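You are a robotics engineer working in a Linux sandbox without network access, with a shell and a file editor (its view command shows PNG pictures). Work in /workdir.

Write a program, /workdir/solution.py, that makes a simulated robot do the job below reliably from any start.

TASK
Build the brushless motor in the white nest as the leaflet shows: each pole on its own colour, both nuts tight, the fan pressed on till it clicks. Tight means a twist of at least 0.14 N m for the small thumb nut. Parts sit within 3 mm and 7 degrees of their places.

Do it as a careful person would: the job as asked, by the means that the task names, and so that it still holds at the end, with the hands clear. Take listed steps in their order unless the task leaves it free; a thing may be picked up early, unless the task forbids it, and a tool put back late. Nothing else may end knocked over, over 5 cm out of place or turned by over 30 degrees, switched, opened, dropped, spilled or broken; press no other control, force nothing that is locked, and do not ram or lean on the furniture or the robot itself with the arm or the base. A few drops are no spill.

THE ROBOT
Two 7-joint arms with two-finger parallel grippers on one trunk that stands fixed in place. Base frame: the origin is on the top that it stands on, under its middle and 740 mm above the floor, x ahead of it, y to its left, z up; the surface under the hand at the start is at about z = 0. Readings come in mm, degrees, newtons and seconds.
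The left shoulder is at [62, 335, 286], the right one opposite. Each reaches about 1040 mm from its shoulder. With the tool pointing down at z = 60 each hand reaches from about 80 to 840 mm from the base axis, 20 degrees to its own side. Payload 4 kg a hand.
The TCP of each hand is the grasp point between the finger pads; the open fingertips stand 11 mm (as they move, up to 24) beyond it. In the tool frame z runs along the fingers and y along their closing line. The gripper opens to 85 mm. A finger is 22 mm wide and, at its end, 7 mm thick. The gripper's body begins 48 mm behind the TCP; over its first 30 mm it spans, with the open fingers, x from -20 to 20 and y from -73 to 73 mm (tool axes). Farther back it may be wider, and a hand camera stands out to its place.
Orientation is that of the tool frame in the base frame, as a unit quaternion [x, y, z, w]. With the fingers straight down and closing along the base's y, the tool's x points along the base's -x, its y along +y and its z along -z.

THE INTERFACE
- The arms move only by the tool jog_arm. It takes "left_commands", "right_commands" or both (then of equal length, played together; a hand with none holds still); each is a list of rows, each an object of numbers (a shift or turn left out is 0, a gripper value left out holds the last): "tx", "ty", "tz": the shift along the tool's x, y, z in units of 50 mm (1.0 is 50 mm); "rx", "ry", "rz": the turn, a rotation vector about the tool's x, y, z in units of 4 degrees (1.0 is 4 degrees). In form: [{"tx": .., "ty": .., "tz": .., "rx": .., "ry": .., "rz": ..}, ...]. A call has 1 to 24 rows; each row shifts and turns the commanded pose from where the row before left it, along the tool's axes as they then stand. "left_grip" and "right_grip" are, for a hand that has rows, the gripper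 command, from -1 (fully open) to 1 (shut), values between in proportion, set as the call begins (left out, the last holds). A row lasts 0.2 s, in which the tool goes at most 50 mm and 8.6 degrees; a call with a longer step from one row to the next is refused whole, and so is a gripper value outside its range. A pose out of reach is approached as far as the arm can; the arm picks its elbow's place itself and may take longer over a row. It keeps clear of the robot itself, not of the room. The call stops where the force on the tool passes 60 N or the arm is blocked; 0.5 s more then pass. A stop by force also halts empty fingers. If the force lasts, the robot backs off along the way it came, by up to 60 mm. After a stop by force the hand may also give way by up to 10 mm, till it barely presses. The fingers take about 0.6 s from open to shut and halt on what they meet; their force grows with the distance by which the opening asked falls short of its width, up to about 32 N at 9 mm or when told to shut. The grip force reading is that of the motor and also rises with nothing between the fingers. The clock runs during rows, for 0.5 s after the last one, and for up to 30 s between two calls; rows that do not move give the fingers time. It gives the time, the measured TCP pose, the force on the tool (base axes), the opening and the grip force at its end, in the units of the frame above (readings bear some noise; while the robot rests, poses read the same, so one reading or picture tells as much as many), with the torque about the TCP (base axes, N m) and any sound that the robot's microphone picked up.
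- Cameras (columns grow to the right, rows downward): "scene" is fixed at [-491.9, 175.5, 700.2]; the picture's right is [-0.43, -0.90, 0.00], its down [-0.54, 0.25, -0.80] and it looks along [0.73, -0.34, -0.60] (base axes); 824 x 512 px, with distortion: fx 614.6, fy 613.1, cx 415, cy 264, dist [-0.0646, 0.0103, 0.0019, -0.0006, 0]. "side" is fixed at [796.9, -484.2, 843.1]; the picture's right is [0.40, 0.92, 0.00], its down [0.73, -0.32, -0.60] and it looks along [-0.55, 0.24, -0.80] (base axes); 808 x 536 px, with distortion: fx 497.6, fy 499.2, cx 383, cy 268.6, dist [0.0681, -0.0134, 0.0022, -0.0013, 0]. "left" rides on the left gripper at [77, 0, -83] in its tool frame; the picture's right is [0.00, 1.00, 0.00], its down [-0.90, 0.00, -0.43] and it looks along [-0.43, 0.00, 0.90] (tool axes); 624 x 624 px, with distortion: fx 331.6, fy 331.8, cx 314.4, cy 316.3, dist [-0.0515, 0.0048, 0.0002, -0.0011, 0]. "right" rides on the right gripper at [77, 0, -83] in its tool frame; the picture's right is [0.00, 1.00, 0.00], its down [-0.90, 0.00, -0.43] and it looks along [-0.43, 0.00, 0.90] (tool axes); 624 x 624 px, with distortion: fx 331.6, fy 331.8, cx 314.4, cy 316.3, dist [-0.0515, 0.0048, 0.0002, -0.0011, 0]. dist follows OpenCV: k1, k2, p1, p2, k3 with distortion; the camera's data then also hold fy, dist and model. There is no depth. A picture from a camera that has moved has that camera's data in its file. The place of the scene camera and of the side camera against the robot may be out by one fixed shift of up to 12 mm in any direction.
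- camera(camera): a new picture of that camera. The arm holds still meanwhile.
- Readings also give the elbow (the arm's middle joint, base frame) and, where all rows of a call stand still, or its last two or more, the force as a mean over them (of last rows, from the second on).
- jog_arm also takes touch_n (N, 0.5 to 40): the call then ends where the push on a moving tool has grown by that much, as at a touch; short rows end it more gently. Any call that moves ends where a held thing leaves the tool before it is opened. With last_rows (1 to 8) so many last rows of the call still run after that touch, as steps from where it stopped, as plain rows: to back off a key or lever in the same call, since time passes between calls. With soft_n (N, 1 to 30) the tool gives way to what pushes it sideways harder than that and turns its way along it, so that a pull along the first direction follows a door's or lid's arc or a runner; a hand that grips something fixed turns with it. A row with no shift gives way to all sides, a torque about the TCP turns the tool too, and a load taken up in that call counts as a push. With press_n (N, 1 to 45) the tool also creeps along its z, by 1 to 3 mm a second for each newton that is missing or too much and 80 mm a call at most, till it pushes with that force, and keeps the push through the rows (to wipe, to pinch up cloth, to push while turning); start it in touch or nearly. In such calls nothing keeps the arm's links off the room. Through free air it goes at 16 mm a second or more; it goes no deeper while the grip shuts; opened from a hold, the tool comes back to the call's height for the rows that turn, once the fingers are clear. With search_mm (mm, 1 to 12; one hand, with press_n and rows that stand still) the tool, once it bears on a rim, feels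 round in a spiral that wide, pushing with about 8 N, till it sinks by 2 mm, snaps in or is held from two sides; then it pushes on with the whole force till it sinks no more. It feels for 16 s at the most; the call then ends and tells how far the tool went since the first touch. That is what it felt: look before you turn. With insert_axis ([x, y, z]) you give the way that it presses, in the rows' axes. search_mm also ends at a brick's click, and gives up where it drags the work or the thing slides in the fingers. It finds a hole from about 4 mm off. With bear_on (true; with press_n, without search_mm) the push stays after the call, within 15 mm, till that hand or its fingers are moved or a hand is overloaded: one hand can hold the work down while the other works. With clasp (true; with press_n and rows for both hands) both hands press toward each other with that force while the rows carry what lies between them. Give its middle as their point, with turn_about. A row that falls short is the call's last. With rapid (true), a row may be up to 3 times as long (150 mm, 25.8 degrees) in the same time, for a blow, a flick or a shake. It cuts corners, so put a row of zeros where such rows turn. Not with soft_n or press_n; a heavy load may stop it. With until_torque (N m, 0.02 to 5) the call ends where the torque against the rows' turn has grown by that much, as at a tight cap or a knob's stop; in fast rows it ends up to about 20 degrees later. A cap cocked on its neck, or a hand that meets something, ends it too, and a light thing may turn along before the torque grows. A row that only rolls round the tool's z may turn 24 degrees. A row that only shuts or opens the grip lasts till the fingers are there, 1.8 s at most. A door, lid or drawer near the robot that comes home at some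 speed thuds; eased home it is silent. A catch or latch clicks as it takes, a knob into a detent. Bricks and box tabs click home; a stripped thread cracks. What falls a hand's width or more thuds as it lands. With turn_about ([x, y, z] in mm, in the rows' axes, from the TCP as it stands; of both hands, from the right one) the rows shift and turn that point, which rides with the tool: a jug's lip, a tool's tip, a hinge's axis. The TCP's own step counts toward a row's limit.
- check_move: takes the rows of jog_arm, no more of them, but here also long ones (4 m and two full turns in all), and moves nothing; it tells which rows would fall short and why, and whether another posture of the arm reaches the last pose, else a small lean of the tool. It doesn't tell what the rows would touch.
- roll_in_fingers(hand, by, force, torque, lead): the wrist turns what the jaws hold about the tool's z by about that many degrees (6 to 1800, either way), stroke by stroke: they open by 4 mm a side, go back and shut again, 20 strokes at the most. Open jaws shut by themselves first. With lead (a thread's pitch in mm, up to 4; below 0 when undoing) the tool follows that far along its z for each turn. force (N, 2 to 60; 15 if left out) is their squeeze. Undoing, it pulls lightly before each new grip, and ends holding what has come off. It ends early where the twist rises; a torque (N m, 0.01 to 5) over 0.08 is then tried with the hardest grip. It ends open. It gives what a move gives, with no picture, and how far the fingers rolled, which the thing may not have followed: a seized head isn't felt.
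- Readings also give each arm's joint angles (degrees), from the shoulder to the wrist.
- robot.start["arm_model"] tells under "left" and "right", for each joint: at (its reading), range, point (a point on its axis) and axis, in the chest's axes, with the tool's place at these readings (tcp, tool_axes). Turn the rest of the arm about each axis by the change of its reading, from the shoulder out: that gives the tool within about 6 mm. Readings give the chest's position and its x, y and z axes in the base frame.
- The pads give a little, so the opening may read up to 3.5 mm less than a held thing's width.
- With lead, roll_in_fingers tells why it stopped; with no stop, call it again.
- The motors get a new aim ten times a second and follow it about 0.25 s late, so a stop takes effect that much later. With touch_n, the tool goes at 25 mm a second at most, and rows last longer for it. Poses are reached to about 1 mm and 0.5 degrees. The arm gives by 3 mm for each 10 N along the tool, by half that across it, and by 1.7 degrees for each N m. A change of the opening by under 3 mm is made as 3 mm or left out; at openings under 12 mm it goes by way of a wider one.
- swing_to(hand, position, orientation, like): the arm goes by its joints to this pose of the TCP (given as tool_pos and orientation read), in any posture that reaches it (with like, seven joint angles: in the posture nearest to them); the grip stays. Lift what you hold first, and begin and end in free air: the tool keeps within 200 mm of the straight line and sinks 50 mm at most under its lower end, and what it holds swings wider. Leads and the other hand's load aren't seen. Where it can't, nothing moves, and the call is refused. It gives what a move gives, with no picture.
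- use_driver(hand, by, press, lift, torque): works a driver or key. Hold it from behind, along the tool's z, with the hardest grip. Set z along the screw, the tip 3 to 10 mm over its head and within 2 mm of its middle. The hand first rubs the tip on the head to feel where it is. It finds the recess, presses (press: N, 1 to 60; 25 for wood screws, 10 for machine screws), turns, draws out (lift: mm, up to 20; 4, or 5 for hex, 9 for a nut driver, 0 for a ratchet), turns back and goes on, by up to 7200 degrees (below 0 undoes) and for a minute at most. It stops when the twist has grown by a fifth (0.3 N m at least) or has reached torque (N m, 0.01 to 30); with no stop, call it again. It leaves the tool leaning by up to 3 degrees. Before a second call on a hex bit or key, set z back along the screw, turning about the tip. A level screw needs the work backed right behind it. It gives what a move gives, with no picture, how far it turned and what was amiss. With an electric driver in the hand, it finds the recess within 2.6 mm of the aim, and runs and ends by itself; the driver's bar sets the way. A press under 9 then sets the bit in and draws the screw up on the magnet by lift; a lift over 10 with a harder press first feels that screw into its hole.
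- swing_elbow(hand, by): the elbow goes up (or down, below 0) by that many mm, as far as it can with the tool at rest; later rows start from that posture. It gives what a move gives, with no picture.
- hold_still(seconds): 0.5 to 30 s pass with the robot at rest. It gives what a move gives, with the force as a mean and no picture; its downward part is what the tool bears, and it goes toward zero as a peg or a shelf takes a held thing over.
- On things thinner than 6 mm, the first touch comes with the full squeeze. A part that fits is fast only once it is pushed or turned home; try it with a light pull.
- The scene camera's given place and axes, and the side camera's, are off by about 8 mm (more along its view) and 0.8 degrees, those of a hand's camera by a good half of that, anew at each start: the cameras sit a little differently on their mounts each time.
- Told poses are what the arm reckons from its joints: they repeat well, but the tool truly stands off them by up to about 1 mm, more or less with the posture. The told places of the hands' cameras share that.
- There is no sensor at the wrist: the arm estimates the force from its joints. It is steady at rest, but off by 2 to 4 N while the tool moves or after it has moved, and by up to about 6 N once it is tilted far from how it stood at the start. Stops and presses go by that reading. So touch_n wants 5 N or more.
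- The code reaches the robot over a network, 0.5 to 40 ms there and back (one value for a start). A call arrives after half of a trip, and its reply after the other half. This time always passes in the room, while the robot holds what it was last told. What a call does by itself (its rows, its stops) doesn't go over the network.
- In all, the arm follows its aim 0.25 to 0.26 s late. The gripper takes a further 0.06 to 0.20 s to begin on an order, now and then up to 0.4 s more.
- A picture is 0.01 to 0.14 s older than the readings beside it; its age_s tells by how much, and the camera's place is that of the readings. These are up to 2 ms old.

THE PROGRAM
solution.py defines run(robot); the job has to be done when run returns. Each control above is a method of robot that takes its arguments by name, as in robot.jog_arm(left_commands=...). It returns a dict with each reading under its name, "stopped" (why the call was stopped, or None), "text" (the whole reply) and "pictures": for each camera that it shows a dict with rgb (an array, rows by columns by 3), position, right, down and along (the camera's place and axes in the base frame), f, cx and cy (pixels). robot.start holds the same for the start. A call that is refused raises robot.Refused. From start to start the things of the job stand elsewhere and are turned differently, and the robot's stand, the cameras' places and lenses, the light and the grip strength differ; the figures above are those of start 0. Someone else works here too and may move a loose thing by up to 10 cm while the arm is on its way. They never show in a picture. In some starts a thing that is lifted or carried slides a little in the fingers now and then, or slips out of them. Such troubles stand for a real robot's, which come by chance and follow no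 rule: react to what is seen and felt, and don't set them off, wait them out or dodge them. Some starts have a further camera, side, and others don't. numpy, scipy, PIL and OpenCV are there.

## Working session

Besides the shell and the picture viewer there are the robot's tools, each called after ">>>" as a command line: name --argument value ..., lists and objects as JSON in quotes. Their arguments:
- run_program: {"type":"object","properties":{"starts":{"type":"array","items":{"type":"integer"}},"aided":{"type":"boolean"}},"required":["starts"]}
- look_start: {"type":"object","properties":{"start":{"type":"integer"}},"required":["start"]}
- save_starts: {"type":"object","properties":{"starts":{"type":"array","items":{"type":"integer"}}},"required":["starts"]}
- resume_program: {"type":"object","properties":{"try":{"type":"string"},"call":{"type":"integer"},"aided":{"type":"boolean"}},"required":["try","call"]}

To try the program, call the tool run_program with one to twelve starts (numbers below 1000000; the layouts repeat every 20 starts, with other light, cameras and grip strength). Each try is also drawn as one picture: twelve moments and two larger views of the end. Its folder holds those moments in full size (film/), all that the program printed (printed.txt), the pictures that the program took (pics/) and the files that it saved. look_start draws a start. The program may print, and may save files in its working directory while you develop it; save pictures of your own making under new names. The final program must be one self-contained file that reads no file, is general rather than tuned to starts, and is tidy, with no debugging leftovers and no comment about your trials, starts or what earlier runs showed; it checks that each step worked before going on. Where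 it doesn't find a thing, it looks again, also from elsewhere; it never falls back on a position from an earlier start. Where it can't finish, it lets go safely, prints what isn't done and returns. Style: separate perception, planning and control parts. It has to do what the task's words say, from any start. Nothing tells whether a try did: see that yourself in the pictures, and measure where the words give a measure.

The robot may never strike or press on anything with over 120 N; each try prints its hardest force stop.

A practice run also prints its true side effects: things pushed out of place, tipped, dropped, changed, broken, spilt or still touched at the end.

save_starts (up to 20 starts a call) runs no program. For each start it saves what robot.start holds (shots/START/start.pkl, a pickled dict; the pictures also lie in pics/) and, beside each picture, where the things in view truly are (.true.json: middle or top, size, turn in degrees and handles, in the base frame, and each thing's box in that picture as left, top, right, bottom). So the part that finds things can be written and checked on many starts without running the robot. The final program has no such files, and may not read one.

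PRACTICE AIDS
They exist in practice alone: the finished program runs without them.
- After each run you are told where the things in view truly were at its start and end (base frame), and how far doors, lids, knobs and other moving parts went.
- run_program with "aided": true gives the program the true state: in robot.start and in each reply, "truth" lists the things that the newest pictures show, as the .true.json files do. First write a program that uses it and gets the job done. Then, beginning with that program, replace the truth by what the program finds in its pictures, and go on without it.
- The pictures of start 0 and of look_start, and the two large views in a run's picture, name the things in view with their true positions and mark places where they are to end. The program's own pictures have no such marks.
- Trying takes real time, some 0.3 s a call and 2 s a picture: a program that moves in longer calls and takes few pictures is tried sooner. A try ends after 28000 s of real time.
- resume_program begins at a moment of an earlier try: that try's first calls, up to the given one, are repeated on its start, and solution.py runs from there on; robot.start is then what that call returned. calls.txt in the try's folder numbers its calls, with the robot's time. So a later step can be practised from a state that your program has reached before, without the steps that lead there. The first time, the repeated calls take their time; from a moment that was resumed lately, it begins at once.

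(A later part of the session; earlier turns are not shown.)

```bash
cd /workdir && cat src/c_search.py
```

```text
# ======================================================================================
# Perception: finding things on the bench
# ======================================================================================

CELL, LEVEL = 2.0, 4.0      # the grid over the bench: the width of a cell, the step in height
CORNER, GRID = vec(-330, -760), (21, 560, 760)


def cell_places(cells):
    return np.c_[CORNER + CELL * np.asarray(cells), np.zeros(len(cells))]


def grid_at(grid, points):
    return mask_at(grid.T, (points[..., :2] - CORNER) / CELL)


@functools.cache
def grid_places():
    return cell_places(np.argwhere(np.ones(GRID[1:]))).reshape(*GRID[1:], 3)


class Evidence:
    """The colours that some views show at each point of the grid."""

    def __init__(self, views, hiders):
        self.volumes = [self.cast(view, hiders) for view in views]
        self.seen = self.count(255)

    @staticmethod
    def cast(view, hiders):
        paints = view.paints * (view.clear & ~view.covered_by(hiders, 2))
        to_camera = view.camera.inv
        near = norm(grid_places() - view.camera.p * (1, 1, 0)) < 1.4 * view.camera.p[2]
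        levels = []
        for level in range(GRID[0]):
            plane = np.c_[CELL * to_camera.R[:, 1::-1], to_camera @ (*CORNER, level * LEVEL)]
            maps = cv2.initUndistortRectifyMap(view.lens, view.dist, np.linalg.inv(plane), np.eye(3), GRID[:0:-1], cv2.CV_32FC1)
            levels.append(cv2.remap(paints, *maps, cv2.INTER_NEAREST) * near)
        return np.array(levels)

    def count(self, paint):
        return sum((volume & paint > 0).view(np.uint8) for volume in self.volumes)

    def share(self, paint):
        """For each point, the share of the views that show one of these colours there."""
        return (self.count(paint) + np.float32(0.1)) / (self.seen + np.float32(0.25))


@functools.cache
def patches_of(kind, stance):
    """How a thing looks from above: (paint, whether it shows or is absent, points), surest point first."""
    thing = Thing(kind, stance)
    reach = norm(thing.points[:, :2]).max() + 8
    points = np.moveaxis(np.mgrid[-reach:reach:1.5, -reach:reach:1.5, 0.5:thing.points[:, 2].max():1], 0, -1)
    tops = np.array([np.max((block.distance(points) < 0) * (points[..., 2] + 0.5), -1) for block in thing.blocks])
    outside, nearest = ndimage.distance_transform_edt(tops.max(0) == 0, 1.5, return_indices=True)
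    paints = np.array([block.paint for block in thing.blocks])[tops.argmax(0)][tuple(nearest)]
    points = np.dstack([points[:, :, 0, :2], tops.max(0)[tuple(nearest)]])
    patches = []
    for paint in dict.fromkeys(block.paint for block in thing.blocks if block.paint):
        depth = ndimage.distance_transform_edt((paints == paint) & (outside == 0), 1.5)
        around = (paints == paint) & (3.5 < outside) & (outside < 7)
        for shows, area in ((True, depth > np.clip(depth.max() - 0.1, 0, 2)), (False, around)):
            order = np.argsort(-depth[area], kind="stable")
            if len(order) > 3 and np.count_nonzero(depth) > 20:
                patches.append((paint, shows, points[area][order[::len(order) // 40 + 1]]))
    return patches


def match_colours(evidence, kind, stance, allowed, floor):
    """The few places where the colours best fit a thing in this stance, as (score, pose)."""
    patches = patches_of(kind, stance)
    period = kind.period if stance is kind.stances[0] else 360
    reach = norm(Thing(kind, stance).points[:, :2]).max()
    shares = {paint: evidence.share(paint) for paint in {paint for paint, _, _ in patches}}
    first_paint, _, (first_point, *_) = patches[0]
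    levels = np.minimum(floor + round(first_point[2] / LEVEL), GRID[0] - 1)
    anchors = np.argwhere(allowed & (np.take_along_axis(shares[first_paint], levels[None], 0)[0] > 0.4))
    matches = []
    for yaw in np.arange(0, period, np.degrees(3.5 / reach)):
        offsets = [np.round(points @ rot(z=yaw).T / (CELL, CELL, LEVEL)).astype(int) for _, _, points in patches]
        cells, scores = anchors - offsets[0][0, :2], np.ones(len(anchors))
        for (paint, shows, _), offset in zip(patches, offsets):
            places = np.ravel_multi_index((floor[tuple(cells.T)], *cells.T), GRID)
            share = shares[paint].take(places[:, None] + offset @ (GRID[2], 1, GRID[1] * GRID[2]), mode="clip").mean(1)
            if not shows:       # the tray and the nest are grey themselves
                share = np.maximum(1 - share, 0.6 * (paint & GREY > 0) * (floor[tuple(cells.T)] > 0))
            cells, scores = cells[share > 0.35], (scores * share ** (2 / len(patches)))[share > 0.35]
        matches.append(np.c_[cells, np.full(len(cells), yaw), scores])
    matches, found = np.concatenate(matches), []
    while len(matches) and len(found) < kind.count + 3:
        *cell, yaw, score = matches[matches[:, 3].argmax()]
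        found.append((score, upright(cell_places([cell])[0], yaw) @ stance))
        matches = matches[CELL * norm(matches[:, :2] - cell) > reach]
    return found


def look_alikes(thing, floor):
    """The other poses on the floor in which a thing has about the same rough shape as in its present one."""
    kind, axis = thing.kind, thing.pose.R[:, 2]
    place = thing.middle * (1, 1, 0) + floor * UP
    poses = []
    for stance in kind.stances:
        on_end = abs(stance.R[2, 2]) > 0.7
        if on_end and (abs(axis[2]) > 0.7 or kind in (NUT, BEARING)):
            poses += [upright(place, thing.pose.yaw + turn) @ stance for turn in range(0, max(kind.period, 180), 180)]
        elif not on_end and abs(axis[2]) <= 0.7:
            poses += [upright(place, bearing_of(axis) + turn) @ stance for turn in range(0, 360, 180 if kind.period > 30 else 45)]
    return [pose for pose in poses if norm(rotvec(pose.R @ thing.pose.R.T)) > 1]


def true_to_tabs(kind, pose, view):
    """A part's pose; that of the connection ring is turned as its twelve copper tabs show."""
    if kind is not RING or pose.tilt > 20:
        return pose
    angles = np.arange(0, 360, 1.5)
    pixels = view.project(pose @ np.array([[r * heading(a) + 11 * UP for a in angles] for r in (18, 19.5, 21)]))
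    light = LIGHT(view.colours(pixels)).mean(0)
    board = ndimage.median_filter(light, 21, mode="wrap")
    marks = np.minimum(np.abs(light - board), 25) * mask_at(view.clear, pixels).all(0)
    return pose @ upright((0, 0, 0), np.degrees(np.angle(marks @ np.exp(12j * np.radians(angles)))) / 12)


def pocket_colours(flange, views):
    """The colours of the front flange's pockets, counted round from a stud; opposite ones are alike."""
    votes = np.zeros((3, 3))
    for view, pocket in itertools.product(views, range(6)):
        floor = [r * heading(60 * pocket + angle) + 8.2 * UP for r in (16, 18, 20) for angle in (20, 30, 40)]
        pixels = view.project(flange.pose @ floor)
        paints = mask_at(view.paints, pixels)[mask_at(view.clear, pixels)]
        votes[pocket % 3] += [np.sum(paints == paint) for paint in PAINTS.values()]
    order = max(itertools.permutations(range(3)), key=lambda order: votes[range(3), order].sum())
    return [list(PAINTS)[k] for k in order]


def displacement(kind, pose, other):
    """How far apart a part's top outlines lie at two poses, where they lie farthest."""
    return max(norm(pose @ outline.solid - other @ outline.solid).max() for outline in kind.top)


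def fit_level(kind, pose, views):
    """The fit of a part's top outlines, given that it sits level and at about this pose."""
    return fit_pose(kind.top, pose, views, (2, 2, 0.3, 0, 0, 3))


def shows_in_place(kind, pose, view):
    """Whether one view from above leaves no doubt that a part sits at this pose."""
    fit = fit_level(kind, pose, [view])
    return fit.score > 0.5 and displacement(kind, pose, true_to_tabs(kind, fit.pose, view)) < 2.2


def find_over(kind, pose, height, views):
    """The pose of a part that sits at this pose, askew on it or up to `height` above it; or None."""
    fit = fit_level(kind, pose, views)
    if fit.score < 0.43:
        starts = [pose.raised(rise) for rise in np.arange(0, height + 3, 5)]
        for start, way in itertools.product(starts[:2], map(heading, range(0, 360, 90))):
            starts += [start @ Pose(5 * way), *(start @ Pose(R=rot(*(lean * way))) for lean in (15, 27))]
        pivot = kind.top[0].solid.mean(0)
        fits = [fit_pose(kind.top, start, views, (3, 3, 3, 3, 3, 5), (8, 5, 3, 2), pivot) for start in starts]
        fit = max(fits, key=lambda fit: fit.score)
        if fit.score < 0.5:
            return None
    return true_to_tabs(kind, fit.pose, views[0])


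def find_fixture(kind, views, evidence):
    """The (score, pose) of a thing that is fixed on the mat."""
    anywhere = np.pad(np.ones(np.subtract(GRID[1:], 120), bool), 60)
    found = [(0.0, None)]
    for score, pose in match_colours(evidence, kind, kind.stances[0], anywhere, np.zeros(GRID[1:], int)):
        fit = fit_pose(kind.model, pose, views, reaches=(4, 3, 2, 2))
        found.append((score * fit.score, fit.pose))
    return max(found, key=lambda item: item[0])


def find_leaflet(views, evidence, nest):
    """The leaflet's pose, from the long edge that the big pale patch on the mat turns to the nest."""
    covered = (evidence.count(GREEN)[0] == 0) & (evidence.count(GREY)[0] > 0) | (evidence.seen[0] == 0)
    covered = cv2.morphologyEx(covered.astype(np.uint8), cv2.MORPH_CLOSE, disc(4))
    covered = cv2.morphologyEx(covered, cv2.MORPH_OPEN, disc(34))
    fits = []
    for contour in cv2.findContours(covered, cv2.RETR_LIST, cv2.CHAIN_APPROX_SIMPLE)[0]:
        corners = cell_places(cv2.approxPolyDP(contour, 8, True)[:, 0, ::-1])
        for a, b in zip(corners, np.roll(corners, 1, 0)):
            across = np.cross(b - a, UP)
            if 250 < norm(across) < 450 and norm((a + b) / 2 - nest.p) < 450:
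                pose = upright((a + b) / 2, bearing_of(across * np.sign(across @ (a - nest.p))))
                fits.append(fit_pose(LEAFLET.model, pose, views, (20, 30, 0, 0, 0, 5), (20, 12, 8, 6), step=5))
    return max(fits, key=lambda fit: fit.score).pose if fits else None


def find_bins(evidence):
    """Blocks for the green and blue bins at the back of the bench."""
    bins = (2 * evidence.count(DEEP_GREEN | BLUE)[0] > evidence.count(GREEN)[0]).view(np.uint8)
    bins = cv2.morphologyEx(cv2.morphologyEx(bins, cv2.MORPH_CLOSE, disc(6)), cv2.MORPH_OPEN, disc(15))
    boxes = [cv2.minAreaRect(cell_places(contour[:, 0, ::-1])[:, :2].astype(np.float32))
             for contour in cv2.findContours(bins, cv2.RETR_EXTERNAL, cv2.CHAIN_APPROX_SIMPLE)[0]]
    return [Block(5, 0, 80, half=np.divide(size, 2), pose=upright((*middle, 0), yaw)) for middle, size, yaw in boxes]


class Scene:
    """What is known of the bench."""

    def __init__(self, shoulders):
        self.shoulders = shoulders
        self.nest = self.leaflet = self.tray = self.stand = self.bare = None
        self.bins, self.loose = [], []
        self.seated = {}            # for each seat that is filled, the part in it

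    @property
    def built(self):
        return list(self.seated.values())

    def fixtures(self):
        placed = ((NEST, self.nest), (LEAFLET, self.leaflet), (TRAY, self.tray), (STAND, self.stand))
        return [Thing(kind, pose) for kind, pose in placed if pose is not None]

    def obstacles(self, arm=None, without=()):
        blocks = MAST_BLOCKS + self.bins
        for shoulder in self.shoulders:
            blocks.append(Block(58, 0, 340, pose=Pose(shoulder * (1, 1, 0))))
            if arm is not None and norm(shoulder - arm.shoulder) > 1:
                blocks.append(Block(74, 150, 780, pose=Pose(shoulder * (1, 1, 0))))
        if self.bare is None and self.nest is not None:
            blocks += [Block(40, 0, 106, pose=self.nest.shifted(115 * heading(angle))) for angle in range(0, 360, 30)]
        if self.tray is not None:
            blocks += [rim.at(self.tray) for rim in TRAY_RIMS]
        things = self.fixtures() + self.loose + self.built
        return blocks + [block for thing in things if thing not in without for block in thing.blocks]

    def with_moved(self, thing, pose):
        """The scene as it would be with a loose thing at another pose, or without it."""
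        scene = copy.copy(self)
        scene.loose = [other for other in self.loose if other is not thing] + [Thing(thing.kind, pose)] * (pose is not None)
        return scene

    def hiders(self):
        """The solids that are known to hide parts of the bench."""
        columns = [Block(50, 0, 340, pose=Pose(shoulder * (1, 1, 0))) for shoulder in self.shoulders]
        things = [thing for thing in self.fixtures() if thing.kind is LEAFLET] + self.built
        return [block.points for block in MAST_BLOCKS + columns] + [solid for thing in things for solid in thing.solids]

    def floor(self, points):
        """The height of the mat, the tray or the nest under these points."""
        ground = points * (1, 1, 0) + UP
        return np.max([block.z1 * (block.distance(ground) < 0) for thing in self.fixtures() if thing.kind in (NEST, TRAY)
                       for block in thing.blocks], 0)

    def on_floor(self, thing):
        return Thing(thing.kind, thing.pose.raised(self.floor(thing.middle) - thing.bottom))

    def in_front(self, thing, view):
        """The solids of other things that may hide a part of this one in a view."""
        blocks = [block for other in self.fixtures() + self.loose + self.built if other is not thing for block in other.blocks]
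        points = thing.points[distance_to(blocks, thing.points) > 1]
        rays = np.linspace(points[::3], view.camera.p, 60)[2:].reshape(-1, 3)
        return [block.points for block in blocks if np.any(block.distance(rays) < -0.5)]

    def fit_thing(self, thing, views, hiders, reaches, doubt, lean=0.0):
        """The best fit from a thing's pose or a look-alike, and with up to `lean` degrees more tilt.

        To count as turned over, it must fit better by the factor `doubt`.
        """
        def merit(fit):
            overturned = (fit.pose.tilt > 135) != (thing.pose.tilt > 135)
            return fit.score ** 2.5 * fit.length / (doubt if overturned else 1 if fit is fits[0] else 1.05)

        kind, freedom = thing.kind, (6, 6, 0.3 + lean / 3, lean, lean, 15)
        views = [view for view in views if mask_at(view.clear, view.project(thing.points)).any()]
        fits = [fit_pose(kind.outlines(pose), pose.raised(lean / 6), views, freedom, reaches, kind.height / 2 * UP, hiders=hiders)
                for pose in (thing.pose, *look_alikes(thing, self.floor(thing.middle))) if views]
        return max(fits, key=merit, default=Fit(thing.pose, 0.0, 0.0))

    def confirm(self, thing, views, hiders):
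        """The fit for a thing that the colours suggest; it may lie further off, or lean on something."""
        fit = self.fit_thing(thing, views, hiders, (5, 3, 2, 2), doubt=2.5)
        if fit.score < 0.5 < (wider := self.fit_thing(thing, views, hiders, (18, 12, 8, 5, 3, 2), doubt=2.5)).score:
            fit = wider
        props = self.obstacles(without=[other for other in self.loose if other.kind is thing.kind])
        if fit.score < 0.65 and distance_to(props, thing.points).min() < 12:
            leaning = self.fit_thing(thing, views, hiders, (10, 8, 5, 3, 2, 2), doubt=2.5, lean=15)
            points = leaning.pose @ thing.kind.points
            if leaning.score > max(fit.score + 0.15, 0.5) and points[:, 2].min() > -3 and distance_to(props, points).min() < 5:
                return leaning
        return fit

    def nest_in(self, views, guess, *loads):
        """The nest's pose as views from above it show it, past a load and what is built."""
        hiders = [solid for thing in (*loads, *self.built) for solid in thing.solids]
        fit = fit_pose(NEST.model, guess, views, (3, 3, 0.3, 0, 0, 1), hiders=hiders)
        return fit.pose if fit.score > 0.6 and fit.length > 60 else guess

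    def find_nest_and_leaflet(self, views, keep_nest=False):
        """Finds these two; the views need not agree well with each other."""
        self.leaflet = None
        hiders = self.hiders()
        if not keep_nest:
            score, nest = max((find_fixture(NEST, [view], Evidence([view], hiders)) for view in views), key=lambda item: item[0])
            self.nest = nest if score > 0.3 else None
        if self.nest is not None:
            self.leaflet = find_leaflet(views, Evidence(views, hiders), self.nest)

    def find_parts(self, views, astray):
        """Finds the bare mat and the loose parts, which may be those `astray` on the motor; tells the missing kinds."""
        hiders = self.hiders()
        evidence = Evidence(views, hiders)
        if self.bare is None or self.stand is None:
            self.tray, self.stand = (pose if score > 0.2 else None for score, pose in
                                     (find_fixture(kind, views, evidence) for kind in (TRAY, STAND)))
        self.bins = find_bins(evidence)
        bare = evidence.count(GREEN)[0] > 0
        floor = np.round(self.floor(grid_places()) / LEVEL).astype(int)
        bulky = cv2.morphologyEx((~bare & (floor == 0)).view(np.uint8), cv2.MORPH_OPEN, disc(32))
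        regions = ndimage.label(np.pad(bulky[40:-40, 40:-40] == 0, 40))[0]
        bench = regions == np.bincount(regions[regions > 0]).argmax()
        self.bare = bare & bench
        missing = {kind: kind.count - sum(thing.kind is kind for thing in self.built) for kind in KINDS}
        guesses = [(0.8, thing) for thing in self.loose]
        if self.stand and missing[ROTOR]:
            guesses.append((0.8, Thing(ROTOR, self.stand.raised(STAND_TOP))))
        for kind in filter(missing.get, KINDS):
            for stance in [stance for stance in kind.stances[kind is ROTOR:2] if stance.tilt < 170]:
                guesses += [(score, self.on_floor(Thing(kind, pose)))
                            for score, pose in match_colours(evidence, kind, stance, bench, floor) if score > 0.3]
        found = [(0.4, thing) for thing in astray]
        for score, thing in guesses:
            fit = self.confirm(thing, views, hiders)
            score *= fit.score * (1 if fit.pose.tilt < 6 else 0.85)
            if self.built and norm(fit.pose.p[:2] - self.nest.p[:2]) < 45:
                score = min(score, 0.3)
            found.append((score, Thing(thing.kind, fit.pose)))
        self.loose = []
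        for score, thing in sorted(found, key=lambda item: (item[1].kind is not FRONT_FLANGE, -item[0])):
            if score > 0.2 and missing[thing.kind] and not any(thing.overlaps(other) for other in self.loose):
                missing[thing.kind] -= 1
                self.loose.append(thing)
        return list(filter(missing.get, KINDS))
```

```bash
cd /workdir && cat src/d_plan.py
```

```text
# ======================================================================================
# Planning: postures, clear ways, grips and free places
# ======================================================================================

class Kinematics:
    """One arm's joints, from the model that the robot tells at the start."""

    def __init__(self, start, side):
        model = start["arm_model"][side]
        chest = Pose(start["chest position"], squared_up(np.array(start["chest axes"]).T))
        self.sign = 1 if side == "left" else -1
        self.at = np.array(model["at"])
        self.limits = np.array(model["range"]) + vec(4, 4, 4, 10, 4, 4, 8)[:, None] * (1, -1)
        self.limits[3, 1] += 6
        self.points = chest @ model["point"]
        self.axes = np.array(model["axis"]) @ chest.R.T
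        self.axes /= norm(self.axes)[:, None]
        self.tool = chest @ Pose(model["tcp"], squared_up(np.array(model["tool_axes"]).T))
        self.shoulder = vec(*self.points[0, :2], self.points[1, 2])
        self.lengths = norm(np.diff([*self.points[1::2], self.tool.p], axis=0))
        self.shunned = []           # postures to which no way was found

    def forward(self, joints):
        """The tool pose, and a point on each joint's axis with that axis."""
        link, points, axes = Pose(), [], []
        for point, axis, turn in zip(self.points, self.axes, joints - self.at):
            points.append(link @ point)
            axes.append(link.R @ axis)
            link = link @ Pose().turned(rot(*(axis * turn)), point)
        return link @ self.tool, np.array(points), np.array(axes)

    def posture(self, tool):
        """Joint angles with the elbow on top and off all limits, or None where there are none."""
        upper, fore, hand = self.lengths
        wrist = tool.p - hand * tool.R[:, 2] - self.shoulder
        span = norm(wrist)
        if not upper - fore < span < upper + fore:
            return None
        lift = np.arccos((upper ** 2 + span ** 2 - fore ** 2) / (2 * upper * span))
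        bend = np.arccos((span ** 2 - upper ** 2 - fore ** 2) / (2 * upper * fore))
        joints = np.degrees(vec(-self.sign * np.arctan2(wrist[1], wrist[0]), np.arccos(wrist[2] / span) - lift,
                                0, bend, 0, 0, 0))
        straight, _, axes = self.forward(joints)
        lean = np.cross(straight.R[:, 2], tool.R[:, 2])
        joints[4] = wrap(np.degrees(np.arctan2(lean @ np.cross(axes[4], axes[5]), lean @ axes[5])), 180)
        straight, _, axes = self.forward(joints)
        joints[5] = np.degrees(np.arctan2(lean @ axes[5], straight.R[:, 2] @ tool.R[:, 2]))
        bent, _, axes = self.forward(joints)
        joints[6] = rotvec(tool.R @ bent.R.T) @ axes[6]
        return self.posture_near(tool, joints, vec(1, 1, 0.05, 1, 1, 1, 1))

    def posture_near(self, tool, joints, mobility=np.ones(7)):
        """The posture for a pose that the arm comes to from the given one."""
        for _ in range(15):
            now, points, axes = self.forward(joints)
            error = np.r_[tool.p - now.p, 300 * np.radians(rotvec(tool.R @ now.R.T))]
            if norm(error) < 1:
                joints = wrap(joints)
                return joints if np.all((self.limits[:, 0] < joints) & (joints < self.limits[:, 1])) else None
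            slope = np.r_[np.cross(axes, now.p - points).T, 300 * axes.T] * mobility
            change = mobility * np.degrees(slope.T @ np.linalg.solve(slope @ slope.T + 25 * np.eye(6), error))
            joints = joints + change * min(1, 25 / np.abs(change).max())
        return None

    def strain(self, joints):
        """A cost for postures near the limits, where the arm moves less truly."""
        beyond = np.maximum(vec(joints[3] - 132, 35 - joints[3], abs(joints[5]) - 100, abs(joints[6]) - 150), 0)
        return beyond @ (1, 0.3, 0.6, 0.3)

    def can_use(self, joints):
        return joints is not None and all(np.abs(joints - other).max() > 15 for other in self.shunned)


HAND_BODY = np.concatenate([
    loft((-48, -20, 20, -30, 30), (-70, -32, 32, -42, 42), (-100, -38, 38, -42, 42), step=10),
    loft((-83, 58, 98, -16, 16), (-116, 38, 98, -16, 16), step=10),
    loft((-135, 30, 80, -48, 48), (-172, 30, 80, -48, 48), step=12),
    *(circle(46, z, n=20) for z in range(-110, -300, -15))])
ARM_RADIUS = 52.0


@functools.cache
def hand_shape(opening):
    """Points on the fingers and on the rest of the hand, in the tool frame."""
    tip, half = fingertip(opening), opening / 2
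    pad = loft((tip, -6, 6, half, half + 7), (tip - 1.5, -9.6, 9.6, half, half + 7),
               (tip - 5, -11, 11, half, half + 7), (tip - 38, -11, 11, half, half + 7), step=6)
    bone = loft((tip - 6, -7.5, 7.5, half + 7, half + 13.5), (tip - 38, -7.5, 7.5, half + 7, half + 13.5))
    wide = 68 + opening / 11
    links = loft((tip - 39, -16, 16, half + 2, half + 33), (tip - 52, -20, 20, half, half + 40),
                 (-62, -20, 20, 10, wide), (-90, -20, 20, 10, wide - 8))
    finger = np.r_[pad, bone]
    return np.r_[finger, finger * (1, -1, 1)], np.r_[links, links * (1, -1, 1), HAND_BODY]


class Sweeper:
    """Tells how near an arm, its hand and the load in it come to the obstacles."""

    def __init__(self, arm, obstacles, opening, load=np.zeros((0, 3))):
        self.arm, self.obstacles = arm, obstacles
        self.shape = np.concatenate([*hand_shape(round(opening)), load])
        self.centres = np.array([b.pose @ (0, 0, (b.z0 + b.z1) / 2) for b in obstacles])
        self.sizes = np.array([np.hypot(norm(b.half) + b.radius, (b.z1 - b.z0) / 2) for b in obstacles])

    def gap(self, points, radius=0.0):
        """The least distance of balls round these points from the obstacles, up to 60 mm."""
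        outside = np.maximum(np.maximum(points.min(0) - self.centres, self.centres - points.max(0)), 0)
        near = np.nonzero(norm(outside) - self.sizes - radius < 60)[0]
        return min([60.0, *(self.obstacles[k].distance(points).min() - radius for k in near)])

    def at_pose(self, tool):
        return self.gap(tool @ self.shape)

    def at_posture(self, joints):
        tool, points, _ = self.arm.forward(joints)
        links = np.r_[np.linspace(points[2], points[3], 5), np.linspace(points[3], points[5], 9)]
        hand = tool @ self.shape
        return min(self.gap(hand), self.gap(links, ARM_RADIUS), hand[:, 2].min())

    def along_line(self, start, end):
        count = int(norm(end.p - start.p) / 12) + 2
        return min(self.at_pose(Pose(p, start.R)) for p in np.linspace(start.p, end.p, count))

    def swing_is_clear(self, start, end):
        """Whether a move by the joints keeps its distance, as far as its ends let it; from a tight spot it must lead away."""
        first = self.at_posture(start)
        margin = np.clip(min(first, self.at_posture(end)) - 4, 6, 24)
        count = int(np.max(np.abs(end - start) * (1, 1, 1, 0.7, 0.4, 0.5, 0.2)) / 2.5) + 2
        shares = sorted(np.linspace(0, 1, count), key=lambda share: abs(share - 0.5))
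        return all(self.at_posture(start + share * (end - start)) >= min(margin, first - 1 + 60 * share) for share in shares)


def swing_time(start, end):
    return 1.5 + np.abs(end - start).max() / 20


def split_swing(arm, start, goal, end):
    """Cuts a swing into legs so nearly straight that the robot takes them by the joints alone."""
    for count in itertools.count(1):
        postures = np.linspace(start, end, 2 * count + 1)
        poses = [arm.forward(joints)[0] for joints in postures]
        places = np.array([pose.p for pose in poses])
        bulges = places[1::2] - (places[:-2:2] + places[2::2]) / 2
        if norm(bulges).max() < 120 and bulges[:, 2].min() > -25:
            return [*zip(poses[2:-1:2], postures[2:-1:2]), (goal, end)]


def plan_way(sweeper, here, joints, goal):
    """The quickest clear way to a pose, as legs (pose, posture); straight legs have no posture."""
    arm = sweeper.arm
    last = arm.posture(goal)
    if last is None or sweeper.at_pose(goal) < 1.5:
        return None

    def stops_over(pose, solve):
        margin = min(sweeper.at_pose(pose) - 1, 6)
        for away in (UP, -pose.R[:, 2])[:1 + (pose.tilt < 165)]:
            for length in (30, 60, 100, 150, 220):
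                stop = pose.shifted(length * away)
                posture = solve(stop)
                if posture is None or sweeper.along_line(pose, stop) < margin:
                    break
                yield stop, posture, 1 + length / 100

    starts = [(here, joints, 0.0), *stops_over(here, lambda pose: arm.posture_near(pose, joints))]
    ends = [(goal, last, 0.0), *stops_over(goal, arm.posture)]
    vias = []
    for pose, radius, z in itertools.product((here, goal), (170, 260, 400), (260, 380)):
        via = pointing_down(arm.shoulder + radius * heading(bearing_of(pose.p - arm.shoulder)), pose.yaw).at_height(z)
        if z >= min(here.p[2], goal.p[2]):
            vias.append((via, arm.posture(via), None))
    for posture, lift in itertools.product((joints, last), (12, 25, 45)):
        lifted = posture - vec(0, lift, 0, 0, 0, 0, 0)
        vias.append((arm.forward(lifted)[0], lifted, None))
    vias = [via for via in vias if via[1] is not None and sweeper.at_posture(via[1]) > 24]
    stops = starts + vias + ends
    queue = [(stop[2], (k,)) for k, stop in enumerate(starts)]
    heapq.heapify(queue)
    reached = set()
    while queue:
        time, way = heapq.heappop(queue)
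        posture = stops[way[-1]][1]
        if way[-1] in reached or (len(way) > 1 and not sweeper.swing_is_clear(stops[way[-2]][1], posture)):
            continue
        reached.add(way[-1])
        if way[-1] >= len(starts) + len(vias):
            legs = [(stops[way[0]][0], None)] * (way[0] > 0) + [stops[k][:2] for k in way[1:]]
            return legs + [(goal, None)] * (legs[-1][0] is not goal)
        for k in range(len(starts), len(stops)):
            heapq.heappush(queue, (time + swing_time(posture, stops[k][1]) + (stops[k][2] or 0), (*way, k)))
    return None


PAD_DEPTH = 6.0             # from a fingertip to the point of the pad that a pinch names
LEVELS = (1.0, 5.6, 10.6)   # heights at which the fingertips clear the mat, the tray and the nest's plate
PITCHES = (0, 10, -10, 20, -20, 30, -30, 40, -40, 50, 60, 70)


class Grip:
    """One way to take a thing: a pinch, the side the camera is on, and the tool's pitch.

    The fingers open by `spare` more than the pinch, and keep above the thing's floor and above `level`.
    """

    def __init__(self, pinch, side, pitch, spare=16.0, level=1.0):
        self.pinch, self.side, self.pitch, self.level = pinch, side, pitch, level
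        self.opening = min(pinch.width + spare, 85)

    def contact(self, thing):
        """The middle of the pinch, at the height of its lower end."""
        return thing.pose @ self.pinch.centre - abs(thing.pose.R[2] @ self.pinch.axis) * self.pinch.width / 2 * UP

    def tool(self, thing):
        yaw = bearing_of(thing.pose.R @ self.pinch.axis) + 90 * self.side + self.pinch.skew
        tool = pointing_down(self.contact(thing), yaw, self.pitch) @ Pose((0, 0, PAD_DEPTH - fingertip(self.pinch.width)))
        lowest = (tool @ hand_shape(round(self.pinch.width))[0])[:, 2].min()
        return tool.raised(max(0, thing.bottom + 1 - lowest, self.level - lowest))

    def approach(self, thing):
        """The pose from which the hand looks at the thing and then goes straight to it."""
        tool = self.tool(thing)
        return tool @ Pose((0, 0, (tool.inv @ thing.points)[:, 2].min() - fingertip(self.opening) - 35))

    def held(self, thing, tool):
        """The thing in the frame of a tool that has closed on it."""
        pose = tool.inv @ thing.pose
        centre, axis = pose @ self.pinch.centre, pose.R @ self.pinch.axis
        lean = np.cross(axis * np.sign(axis[1]), (0, 1, 0))
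        lean *= np.degrees(np.arcsin(norm(lean))) / max(norm(lean), 1e-9)
        return Thing(thing.kind, pose.turned(rot(*lean), centre).shifted(-centre * (0, 1, 0)))

    def tighter(self, thing):
        """The same grip for a cramped place: less open, and then less deep."""
        for level in LEVELS if self.pinch.width and not self.pinch.skew else ():
            if level == 1 or 2 < self.contact(thing)[2] - level < PAD_DEPTH + 4:
                yield Grip(self.pinch, self.side, self.pitch, 7, level)


def grips_on(thing, pinches, pitches):
    """The grips whose fingers close about level; a round part offers one that is quite so."""
    slope = 0.62 if thing.kind.period > 30 else 0.14
    return [Grip(pinch, side, pitch) for pinch in pinches for side in (1, -1) for pitch in pitches
            if abs((thing.pose.R @ pinch.axis)[2]) < slope]


def rate_grip(scene, arm, thing, grip):
    """(how awkward it is, the posture for it, the grip as the place allows it); or None."""
    tool, approach = grip.tool(thing), grip.approach(thing)
    postures = list(itertools.takewhile(arm.can_use, map(arm.posture, (tool, approach, tool.raised(30)))))
    if len(postures) < 3 or np.ptp(postures, axis=0)[6] > 40:
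        return None
    obstacles = scene.obstacles(arm, without=[thing])
    for penalty, grip in enumerate((grip, *grip.tighter(thing))):
        tool = grip.tool(thing)
        fingers, body = (tool @ points for points in hand_shape(round(grip.opening)))
        sweeper = Sweeper(arm, obstacles, grip.opening)
        if min(distance_to(thing.blocks, body).min(), body[:, 2].min() - 2) < 3 or sweeper.at_pose(tool) < 1.5:
            continue
        gap = min(sweeper.along_line(tool, approach), sweeper.at_posture(postures[1]),
                  Sweeper(arm, obstacles, grip.pinch.width).along_line(tool, tool.raised(30)))
        if gap >= 1.5:
            sight = sweeper.gap(np.linspace(approach @ CAMERA_PLACE, thing.middle, 25)[:-3])
            unknown = np.mean((fingers[:, 2] < 10) & ~grid_at(scene.bare, fingers))
            return (sum(map(arm.strain, postures[:2])) + abs(grip.pitch) / 5 + 2 * max(0, 10 - gap) + 6 * penalty + abs(grip.pinch.skew) / 2
                    + 0.7 * max(0, 12 - sight) + 40 * unknown), postures[1], grip
    return None


class Seat:
    """Where a part ends, in the nest's frame.

    Coming down, it may first touch `entry` above that, and it must come to within `play` of it.
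    A seat that is `late` is filled after the others of its step.
    """

    def __init__(self, kind, p, entry, play=2.8, yaw=0.0, late=False):
        self.kind, self.pose, self.entry, self.play, self.late = kind, upright(p, yaw), entry, play, late

    def poses(self, nest):
        return [nest @ self.pose @ upright((0, 0, 0), yaw) for yaw in range(0, 360, self.kind.period)]

    def adjoins(self, other):
        """Whether both are the seats of poles, and next to each other."""
        return {self.kind, other.kind} <= set(POLES.values()) and 1 < norm(self.pose.p - other.pose.p) < 25


def leaflet_steps(pockets):
    """The seats of each step of the leaflet, for a front flange with pockets of these colours."""
    poles = [Seat(POLES[pockets[k % 3]], POLE_RADIUS * heading(angle) + 40 * UP, 36, 3.4, angle, late=k % 2 == 0)
             for k, angle in enumerate(range(30, 360, 60))]
    nuts = [Seat(NUT, (x, 0, 98), 7, 5.6) for x in (STUD_X, -STUD_X)]
    return [[Seat(FRONT_FLANGE, (0, 0, NEST_TOP), 6)], poles, [Seat(ROTOR, (0, 0, 14), 62)],
            [Seat(RING, (0, 0, 72), 42)], [Seat(HOUSING, (0, 0, 40), 44)], [Seat(BEARING, (0, 0, 86.5), 27.5, 25.2)],
            [Seat(REAR_FLANGE, (0, 0, 89), 25)], nuts, [Seat(FAN, (0, 0, 104), 10, 5)]]


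def hover_pose(scene, held, pose):
    """The tool pose from which a held part goes straight down to `pose`."""
    points = pose @ held.kind.points
    top = max([0.0, *(block.points[:, 2].max() for block in scene.obstacles()
                      if block.z1 < 150 and block.distance((points * (1, 1, 0) + block.points[-1] * UP)).min() < 25)])
    return (pose @ held.pose.inv).raised(max(top - points[:, 2].min(), 0) + 15)


def put_cost(scene, arm, held, pose, opening, least_gap=8.0):
    """How awkward it is to bring a held part to a pose, with the posture above it; or None."""
    tool, hover = pose @ held.pose.inv, hover_pose(scene, held, pose)
    postures = [arm.posture(tool), arm.posture(hover)]
    if not all(map(arm.can_use, postures)) or abs(postures[0][6] - postures[1][6]) > 40:
        return None
    sweeper = Sweeper(arm, scene.obstacles(arm, without=scene.built if held.kind in (*POLES.values(), BEARING) else ()), opening)
    gap = min(sweeper.along_line(tool, hover), sweeper.at_posture(postures[1]))
    if gap < least_gap:
        return None
    return sum(map(arm.strain, postures)) + 2 * max(0, least_gap + 6 - gap), postures[1]


class Plan:
    """A hand takes a thing by a grip, or pushes it, and brings it to a pose: its seat or a stop on the way."""

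    def __init__(self, cost, hand, thing, grip, pose, seat=None):
        self.cost, self.hand, self.thing, self.grip, self.pose, self.seat = cost, hand, thing, grip, pose, seat
        self.pushes = grip.opening == 0


def cheapest(plans):
    return min(plans, key=lambda plan: plan.cost, default=None)


def rated_grips(scene, hand, thing, grips):
    """(cost, posture, grip, the thing as held) for the grips that can be done, cheapest first."""
    rated = []
    for cost, posture, grip in filter(None, (rate_grip(scene, hand.arm, thing, grip) for grip in grips)):
        rated.append((cost + swing_time(hand.joints, posture) / 3, posture, grip, grip.held(thing, grip.tool(thing))))
    return sorted(rated, key=lambda item: item[0])


def plans_to_seat(scene, hand, thing, seat):
    """The ways to bring a part to its seat in one carry."""
    if not thing.stands and thing.kind is not ROTOR:
        return
    ends = {}
    for cost, posture, grip, held in rated_grips(scene, hand, thing, grips_on(thing, thing.kind.holds, (0,) if thing.stands else PITCHES)):
        for pose in seat.poses(scene.nest):
            tool = pose @ held.pose.inv
            key = tuple(np.round(tool.R, 1).ravel())
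            if key not in ends:
                ends[key] = put_cost(scene, hand.arm, held, pose, grip.pinch.width + 6, least_gap=0.5)
            if ends[key] is not None:
                yield Plan(cost + ends[key][0] + swing_time(posture, ends[key][1]) / 1.5, hand, thing, grip, pose, seat)


def free_places(scene, arm, thing, count=8):
    """A few places on the bare mat with room round them, in easy reach and near the thing."""
    room = CELL * ndimage.distance_transform_edt(ndimage.binary_closing(scene.bare))
    places = grid_places()[::10, ::10].reshape(-1, 3)
    room = np.minimum(grid_at(room, places), distance_to(scene.obstacles(arm, without=[thing]), places + 5 * UP))
    room -= norm(thing.points - thing.middle).max()
    reach = norm(places[:, :2] - arm.shoulder[:2])
    costs = (norm(places - thing.middle) + norm(places - scene.nest.p)) / 60 + np.maximum(70 - room, 0) / 4
    costs[(room < 22) | (reach < 290) | (reach > 640)] = np.inf
    for _ in range(count):
        k = costs.argmin()
        if np.isfinite(costs[k]):
            yield places[k], costs[k]
            costs[norm(places - places[k]) < 70] = np.inf


def plans_to_stop(scene, hand, thing, tilt):
    """The ways to set a part down on a free place, in a rough order of their cost.

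    It is let go tilted so far from upright, or else as it lies.
    """
    def stance_in(grip):
        held = grip.held(thing, grip.tool(thing))
        for R in [thing.pose.R] if tilt is None else [rot(*(turn * grip.pinch.axis)) for turn in (tilt, -tilt)]:
            tool = thing.kind.resting(R) @ held.pose.inv
            if tool.R[2, 2] < -0.3 and abs(tool.R[2, 1]) < 0.62 and (tool @ hand_shape(round(grip.opening))[1])[:, 2].min() > 5:
                return thing.kind.resting(R)
        return None

    rated = rated_grips(scene, hand, thing, filter(stance_in, grips_on(thing, thing.kind.pinches, PITCHES)))
    stops = itertools.product([item for item in rated if stance_in(item[2])][:4], free_places(scene, hand.arm, thing))
    for (cost, posture, grip, held), (place, place_cost) in sorted(stops, key=lambda stop: stop[0][0] + stop[1][1]):
        plans, stance = [], stance_in(grip)
        for yaw in range(0, 360, 30):
            pose = upright(place, yaw) @ stance
            end = put_cost(scene.with_moved(thing, None), hand.arm, held, pose, grip.opening)
            if end is not None:
                plans.append(Plan(cost + place_cost + end[0] + swing_time(posture, end[1]) / 1.5, hand, thing, grip, pose))
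        yield from sorted(plans, key=lambda plan: plan.cost)[:5 if thing.kind.period > 30 or stance.tilt > 80 else 1]


def landing(kind, pose):
    """Where a part comes to rest that is let go in this pose: a leaning one falls onto its foot."""
    if not 6 < pose.tilt < 80:
        return pose
    points, lean = pose @ kind.points, np.cross(pose.R[:, 2], UP)
    edge = points[points[:, 2] < points[:, 2].min() + 0.5].mean(0)
    return pose.turned(rot(*(pose.tilt * lean / norm(lean))), edge).at_height(edge[2])


def places_aside(scene, hand):
    """The poses on free places at which a hand's load would rest as it did before."""
    thing = Thing(hand.load.kind, hand.pose @ hand.load.pose)
    return [upright(place, yaw) @ hand.stance for place, _ in free_places(scene, hand.arm, thing) for yaw in range(0, 360, 30)]


def easiest_end(scene, hand, poses):
    """Of these poses the one to which a hand brings its load most easily, or None."""
    ends = [(end[0] + swing_time(hand.joints, end[1]), pose) for pose in poses
            if (end := put_cost(scene, hand.arm, hand.load, pose, hand.opening + 8, least_gap=0.5))]
    return min(ends, key=lambda end: end[0], default=(0, None))[1]


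def plans_to_turn_over(scene, hand, thing):
    """The ways to lay an upside-down part on its side or, if it is too flat, to lean it so that it falls onto its foot."""
    for tilt in (90,) if thing.kind.height > thing.kind.width / 2 and thing.pose.tilt > 135 else (50, 60, 70):
        for plan in itertools.islice(plans_to_stop(scene, hand, thing, tilt), 4):
            plan.cost += tilt / 2
            yield plan


def plans_by_stops(scene, hands, thing, seat, stops):
    """The first carries of the ways that, after so many stops, bring a part to its seat or turn it over."""
    overturned = thing.pose.tilt > 100
    for hand in hands:
        if stops == 0:
            yield from plans_to_turn_over(scene, hand, thing) if overturned else plans_to_seat(scene, hand, thing, seat)
            continue
        found, tilt = 0, 90 if thing.kind is ROTOR else None if stops > 1 or overturned else 0
        for plan in itertools.islice(plans_to_stop(scene, hand, thing, tilt), 15):
            later = scene.with_moved(thing, plan.pose)
            rest = cheapest(itertools.islice(plans_by_stops(later, hands, later.loose[-1], seat, stops - 1), 3 if stops > 1 else 999))
            if rest is not None:
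                plan.cost += rest.cost
                yield plan
                found += 1
                if found == 3:
                    break


def ways_are_clear(scene, plan):
    """Whether the hand can come to the thing and carry it off; if not, the more cramped end is shunned."""
    hand, arm, grip = plan.hand, plan.hand.arm, plan.grip
    approach, tool = grip.approach(plan.thing), grip.tool(plan.thing)
    if not plan_way(Sweeper(arm, scene.obstacles(arm), grip.opening), hand.pose, hand.joints, approach):
        arm.shunned.append(arm.posture(approach))
        return False
    if plan.pushes:
        return True
    scene, held = scene.with_moved(plan.thing, None), grip.held(plan.thing, tool)
    sweeper = Sweeper(arm, scene.obstacles(arm), grip.pinch.width, held.points)
    lifted, hover = tool.raised(30), hover_pose(scene, held, plan.pose)
    if not plan_way(sweeper, lifted, arm.posture(lifted), hover):
        arm.shunned.append(min(arm.posture(lifted), arm.posture(hover), key=sweeper.at_posture))
        return False
    return True


def plans_to_make_room(scene, hands, thing):
    """The carries that take a loose neighbour away from a thing; the nearer it is, the better."""
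    for other, hand in itertools.product(scene.loose, hands):
        gap = distance_to(other.blocks, thing.points).min()
        if other is not thing and gap < 40 and not (other.kind is ROTOR and other.stands):
            for plan in itertools.islice(plans_to_stop(scene, hand, other, None), 1):
                plan.cost += 3 * gap
                yield plan


def plans_to_push(scene, hands, thing):
    """The ways to push a thing into the open with the back of the shut fingers."""
    offsets = (thing.points - thing.middle) * (1, 1, 0)
    for hand, angle, length in itertools.product(hands, range(0, 360, 20), (40, 70, 100)):
        way, sweeper = heading(angle), Sweeper(hand.arm, scene.obstacles(hand.arm, without=[thing]), 0)
        gaps = [sweeper.gap(thing.points + shift * way) for shift in range(0, length + 1, 10)]
        if gaps[-1] < 20 or min(gaps) < min(gaps[0], 2) - 1 or not grid_at(scene.bare, thing.middle + (length + 30) * way):
            continue
        behind = thing.middle * (1, 1, 0) + ((offsets @ way).min() - 16) * way
        ahead = thing.points[(np.abs(offsets @ heading(angle + 90)) < 11) & (offsets @ way < 0), 2]
        for level, side in itertools.product([level + 1 for level in LEVELS if np.any(ahead > level + 4)], (1, -1)):
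            grip = Grip(Pinch(thing.pose.inv @ (behind + (level + PAD_DEPTH) * UP), way @ thing.pose.R, 0), side, 0, 0)
            start, rated = grip.tool(thing), rate_grip(scene, hand.arm, thing, grip)
            end = start.shifted(length * way)
            if rated and hand.arm.can_use(hand.arm.posture_near(end, rated[1])) and sweeper.along_line(start, end) >= 1.5:
                yield Plan(rated[0] + length / 4 + level - min(gaps[-1], 40) / 4, hand, thing, grip, thing.pose.shifted(length * way))


def plan_carry(scene, hands, busy, seats):
    """The next carry towards filling one of these seats; a change of hands costs a little."""
    wanted = [(thing, seat) for seat in seats for thing in scene.loose if thing.kind is seat.kind]
    means = [*(functools.partial(plans_by_stops, scene, hands, stops=stops) for stops in (0, 1, 2)),
             lambda thing, _: plans_to_make_room(scene, hands, thing), lambda thing, _: plans_to_push(scene, hands, thing)]
    for plans_for in means:
        for _ in range(12):
            plans = [plan for thing, seat in wanted for plan in plans_for(thing, seat)]
            if not plans:
                break
            plan = min(plans, key=lambda plan: plan.cost + 8 * (plan.hand is not busy))
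            if ways_are_clear(scene, plan):
                return plan
    return None
```

```bash
cd /workdir && cat src/e_control.py
```

```text
# ======================================================================================
# Control: one hand's moves
# ======================================================================================

class Trouble(Exception):
    """A step did not go as planned; the job looks again and goes on from what it finds."""


class NoWay(Trouble):
    """No clear way leads to a pose."""


class Hand:
    """Moves one arm and its gripper, and keeps its latest readings."""

    def __init__(self, robot, side):
        self.robot, self.side = robot, side
        self.arm = Kinematics(robot.start, side)
        self.mount = Mount(self.arm.tool.inv @ camera_pose(robot.start["pictures"][side]))
        self.load = None            # the held thing, with its pose in the tool frame
        self.width = 0.0            # the opening at which it was gripped
        self.stance = None          # how it rested before
        self.nest = None            # where this arm's readings and camera put the nest
        self.sounds = ""            # what was heard during its moves
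        self.aim = None
        self.read(robot.start)

    def read(self, reply):
        self.reply = reply
        self.pose = Pose(reply[self.side + "_tool_pos"],
                         Rotation.from_quat(reply[self.side + "_orientation"]).as_matrix())
        self.force = np.array(reply[self.side + "_wrist_force"], float)
        self.opening = float(reply[self.side + "_gripper_width"])
        self.joints = np.array(reply[self.side + "_joint angles"], float)
        self.sounds += str(reply.get("heard") or "")
        if reply["stopped"] or self.aim is None or norm(self.aim.p - self.pose.p) > 2:
            self.aim = self.pose
        if self.load is not None and self.opening < max(self.width - 5, 1.5):
            name, self.load = self.load.kind.name, None
            raise Trouble(f"the {name} slipped out of the fingers")
        return not reply["stopped"]

    def look(self):
        return View(self.robot.camera(camera=self.side)["pictures"][self.side], self.mount, self.pose, self.opening)

    def swing(self, goal, joints, halvings=2):
        """Goes to a pose by the joints, in halves if the robot finds no way; tells whether it got there."""
        try:
            reply = self.robot.swing_to(hand=self.side, position=goal.p.tolist(), like=joints.tolist(),
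                                        orientation=Rotation.from_matrix(goal.R).as_quat().tolist())
        except self.robot.Refused as refusal:
            if not halvings:
                raise NoWay(refusal) from refusal
            middle = (self.joints + joints) / 2
            return self.swing(self.arm.forward(middle)[0], middle, halvings - 1) and self.swing(goal, joints, halvings - 1)
        self.aim = goal
        return self.read(reply)

    def jog(self, rows, grip=None, **options):
        if grip is not None:
            options[self.side + "_grip"] = grip
        return self.read(self.robot.jog_arm(**{self.side + "_commands": rows}, **options))

    def move(self, goal, step=30.0, **options):
        """Goes straight to a pose; tells whether it got there without a stop."""
        start = self.aim
        turn = rotvec(start.R.T @ goal.R)
        count = int(min(24, max(1, np.ceil(norm(goal.p - start.p) / step), np.ceil(norm(turn) / 6))))
        rows = []
        for k in range(count):
            shift = (goal.p - start.p) @ start.R @ rot(*(turn * k / count)) / count
            rows.append(dict(zip(("tx", "ty", "tz", "rx", "ry", "rz"), np.r_[shift / 50, turn / count / 4].tolist())))
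        self.aim = goal
        return self.jog(rows, **options)

    def feel_down(self, depth, force=6.0, step=1.5):
        """Goes down by at most `depth`; tells whether something was touched on the way."""
        return not self.move(self.aim.raised(-depth), step, touch_n=force)

    def home_in(self, goal):
        """Comes down on a pose in short steps, taking out what the arm is off sideways."""
        bias = np.zeros(3)
        for height in (3.0, 1.5, 0.0):
            self.move(goal.raised(height).shifted(bias))
            bias += 0.4 * (goal.p - self.pose.p) * (1, 1, 0)

    def reach_down(self, goal):
        """Brings the open fingers down round something."""
        if not self.move(goal.raised(3), 10, touch_n=8):
            raise Trouble("the fingers met something on their way down")
        self.home_in(goal)
        if norm(self.pose.p - goal.p) > 2.5:
            self.arm.shunned.append(self.joints)
            raise NoWay("the arm fell short")

    def push_to(self, goal, force, rest):
        """Pushes straight down on a pose till it bears `force` more than `rest`; tells how far it sank."""
        line, start = self.aim, self.pose
        for _ in range(40):
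            missing = force - (self.force[2] - rest)
            if missing < 1 or self.pose.p[2] < goal.p[2] - 3:
                break
            line = line.raised(-np.clip(0.3 * missing, 1, 3.5))
            aim = line.shifted((goal.p - self.pose.p) * (0.5, 0.5, 0))
            if not self.move(aim):
                break
            self.aim = aim          # the arm gives under the load, but its aim stays
        self.move(self.pose)
        return start.p[2] - self.pose.p[2]

    def set_opening(self, opening):
        self.jog([{}], grip=float(np.clip(1 - opening / 42.5, -1, 1)))

    def close_on(self, width):
        """Grips with full force; tells whether the fingers met something of that width."""
        self.set_opening(max(width - 14, 0))
        self.width = self.opening
        return max(width - 4.5, 1.5) < self.opening < width + 2.5

    def roll(self, **options):
        """Turns what is between the fingers and leaves them open; tells why it stopped."""
        self.load = self.aim = None
        self.read(self.robot.roll_in_fingers(hand=self.side, **options))
        return self.reply["stopped"] or ""

    def release(self, extra):
        """Eases off and opens the fingers by so much."""
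        self.move(self.pose.raised(0.5))
        self.load = None
        self.set_opening(self.opening + extra)

    def travel(self, scene, goal):
        """Goes to a pose by a way that is clear of all known things."""
        load = np.zeros((0, 3)) if self.load is None else self.load.points
        sweeper = Sweeper(self.arm, scene.obstacles(self.arm), self.opening, load)
        legs = plan_way(sweeper, self.pose, self.joints, goal)
        try:
            if legs is None:
                raise NoWay("no clear way was found")
            if not all(self.follow(*leg) for leg in legs):
                raise Trouble("the arm was stopped on its way")
        except NoWay:
            self.arm.shunned += filter(self.arm.can_use, [self.arm.posture(goal)])
            raise

    def follow(self, pose, joints):
        """Goes one leg of a way; tells whether it got to its end."""
        if joints is None:
            return self.move(pose)
        return all(self.swing(*part) for part in split_swing(self.arm, self.joints, pose, joints))
```

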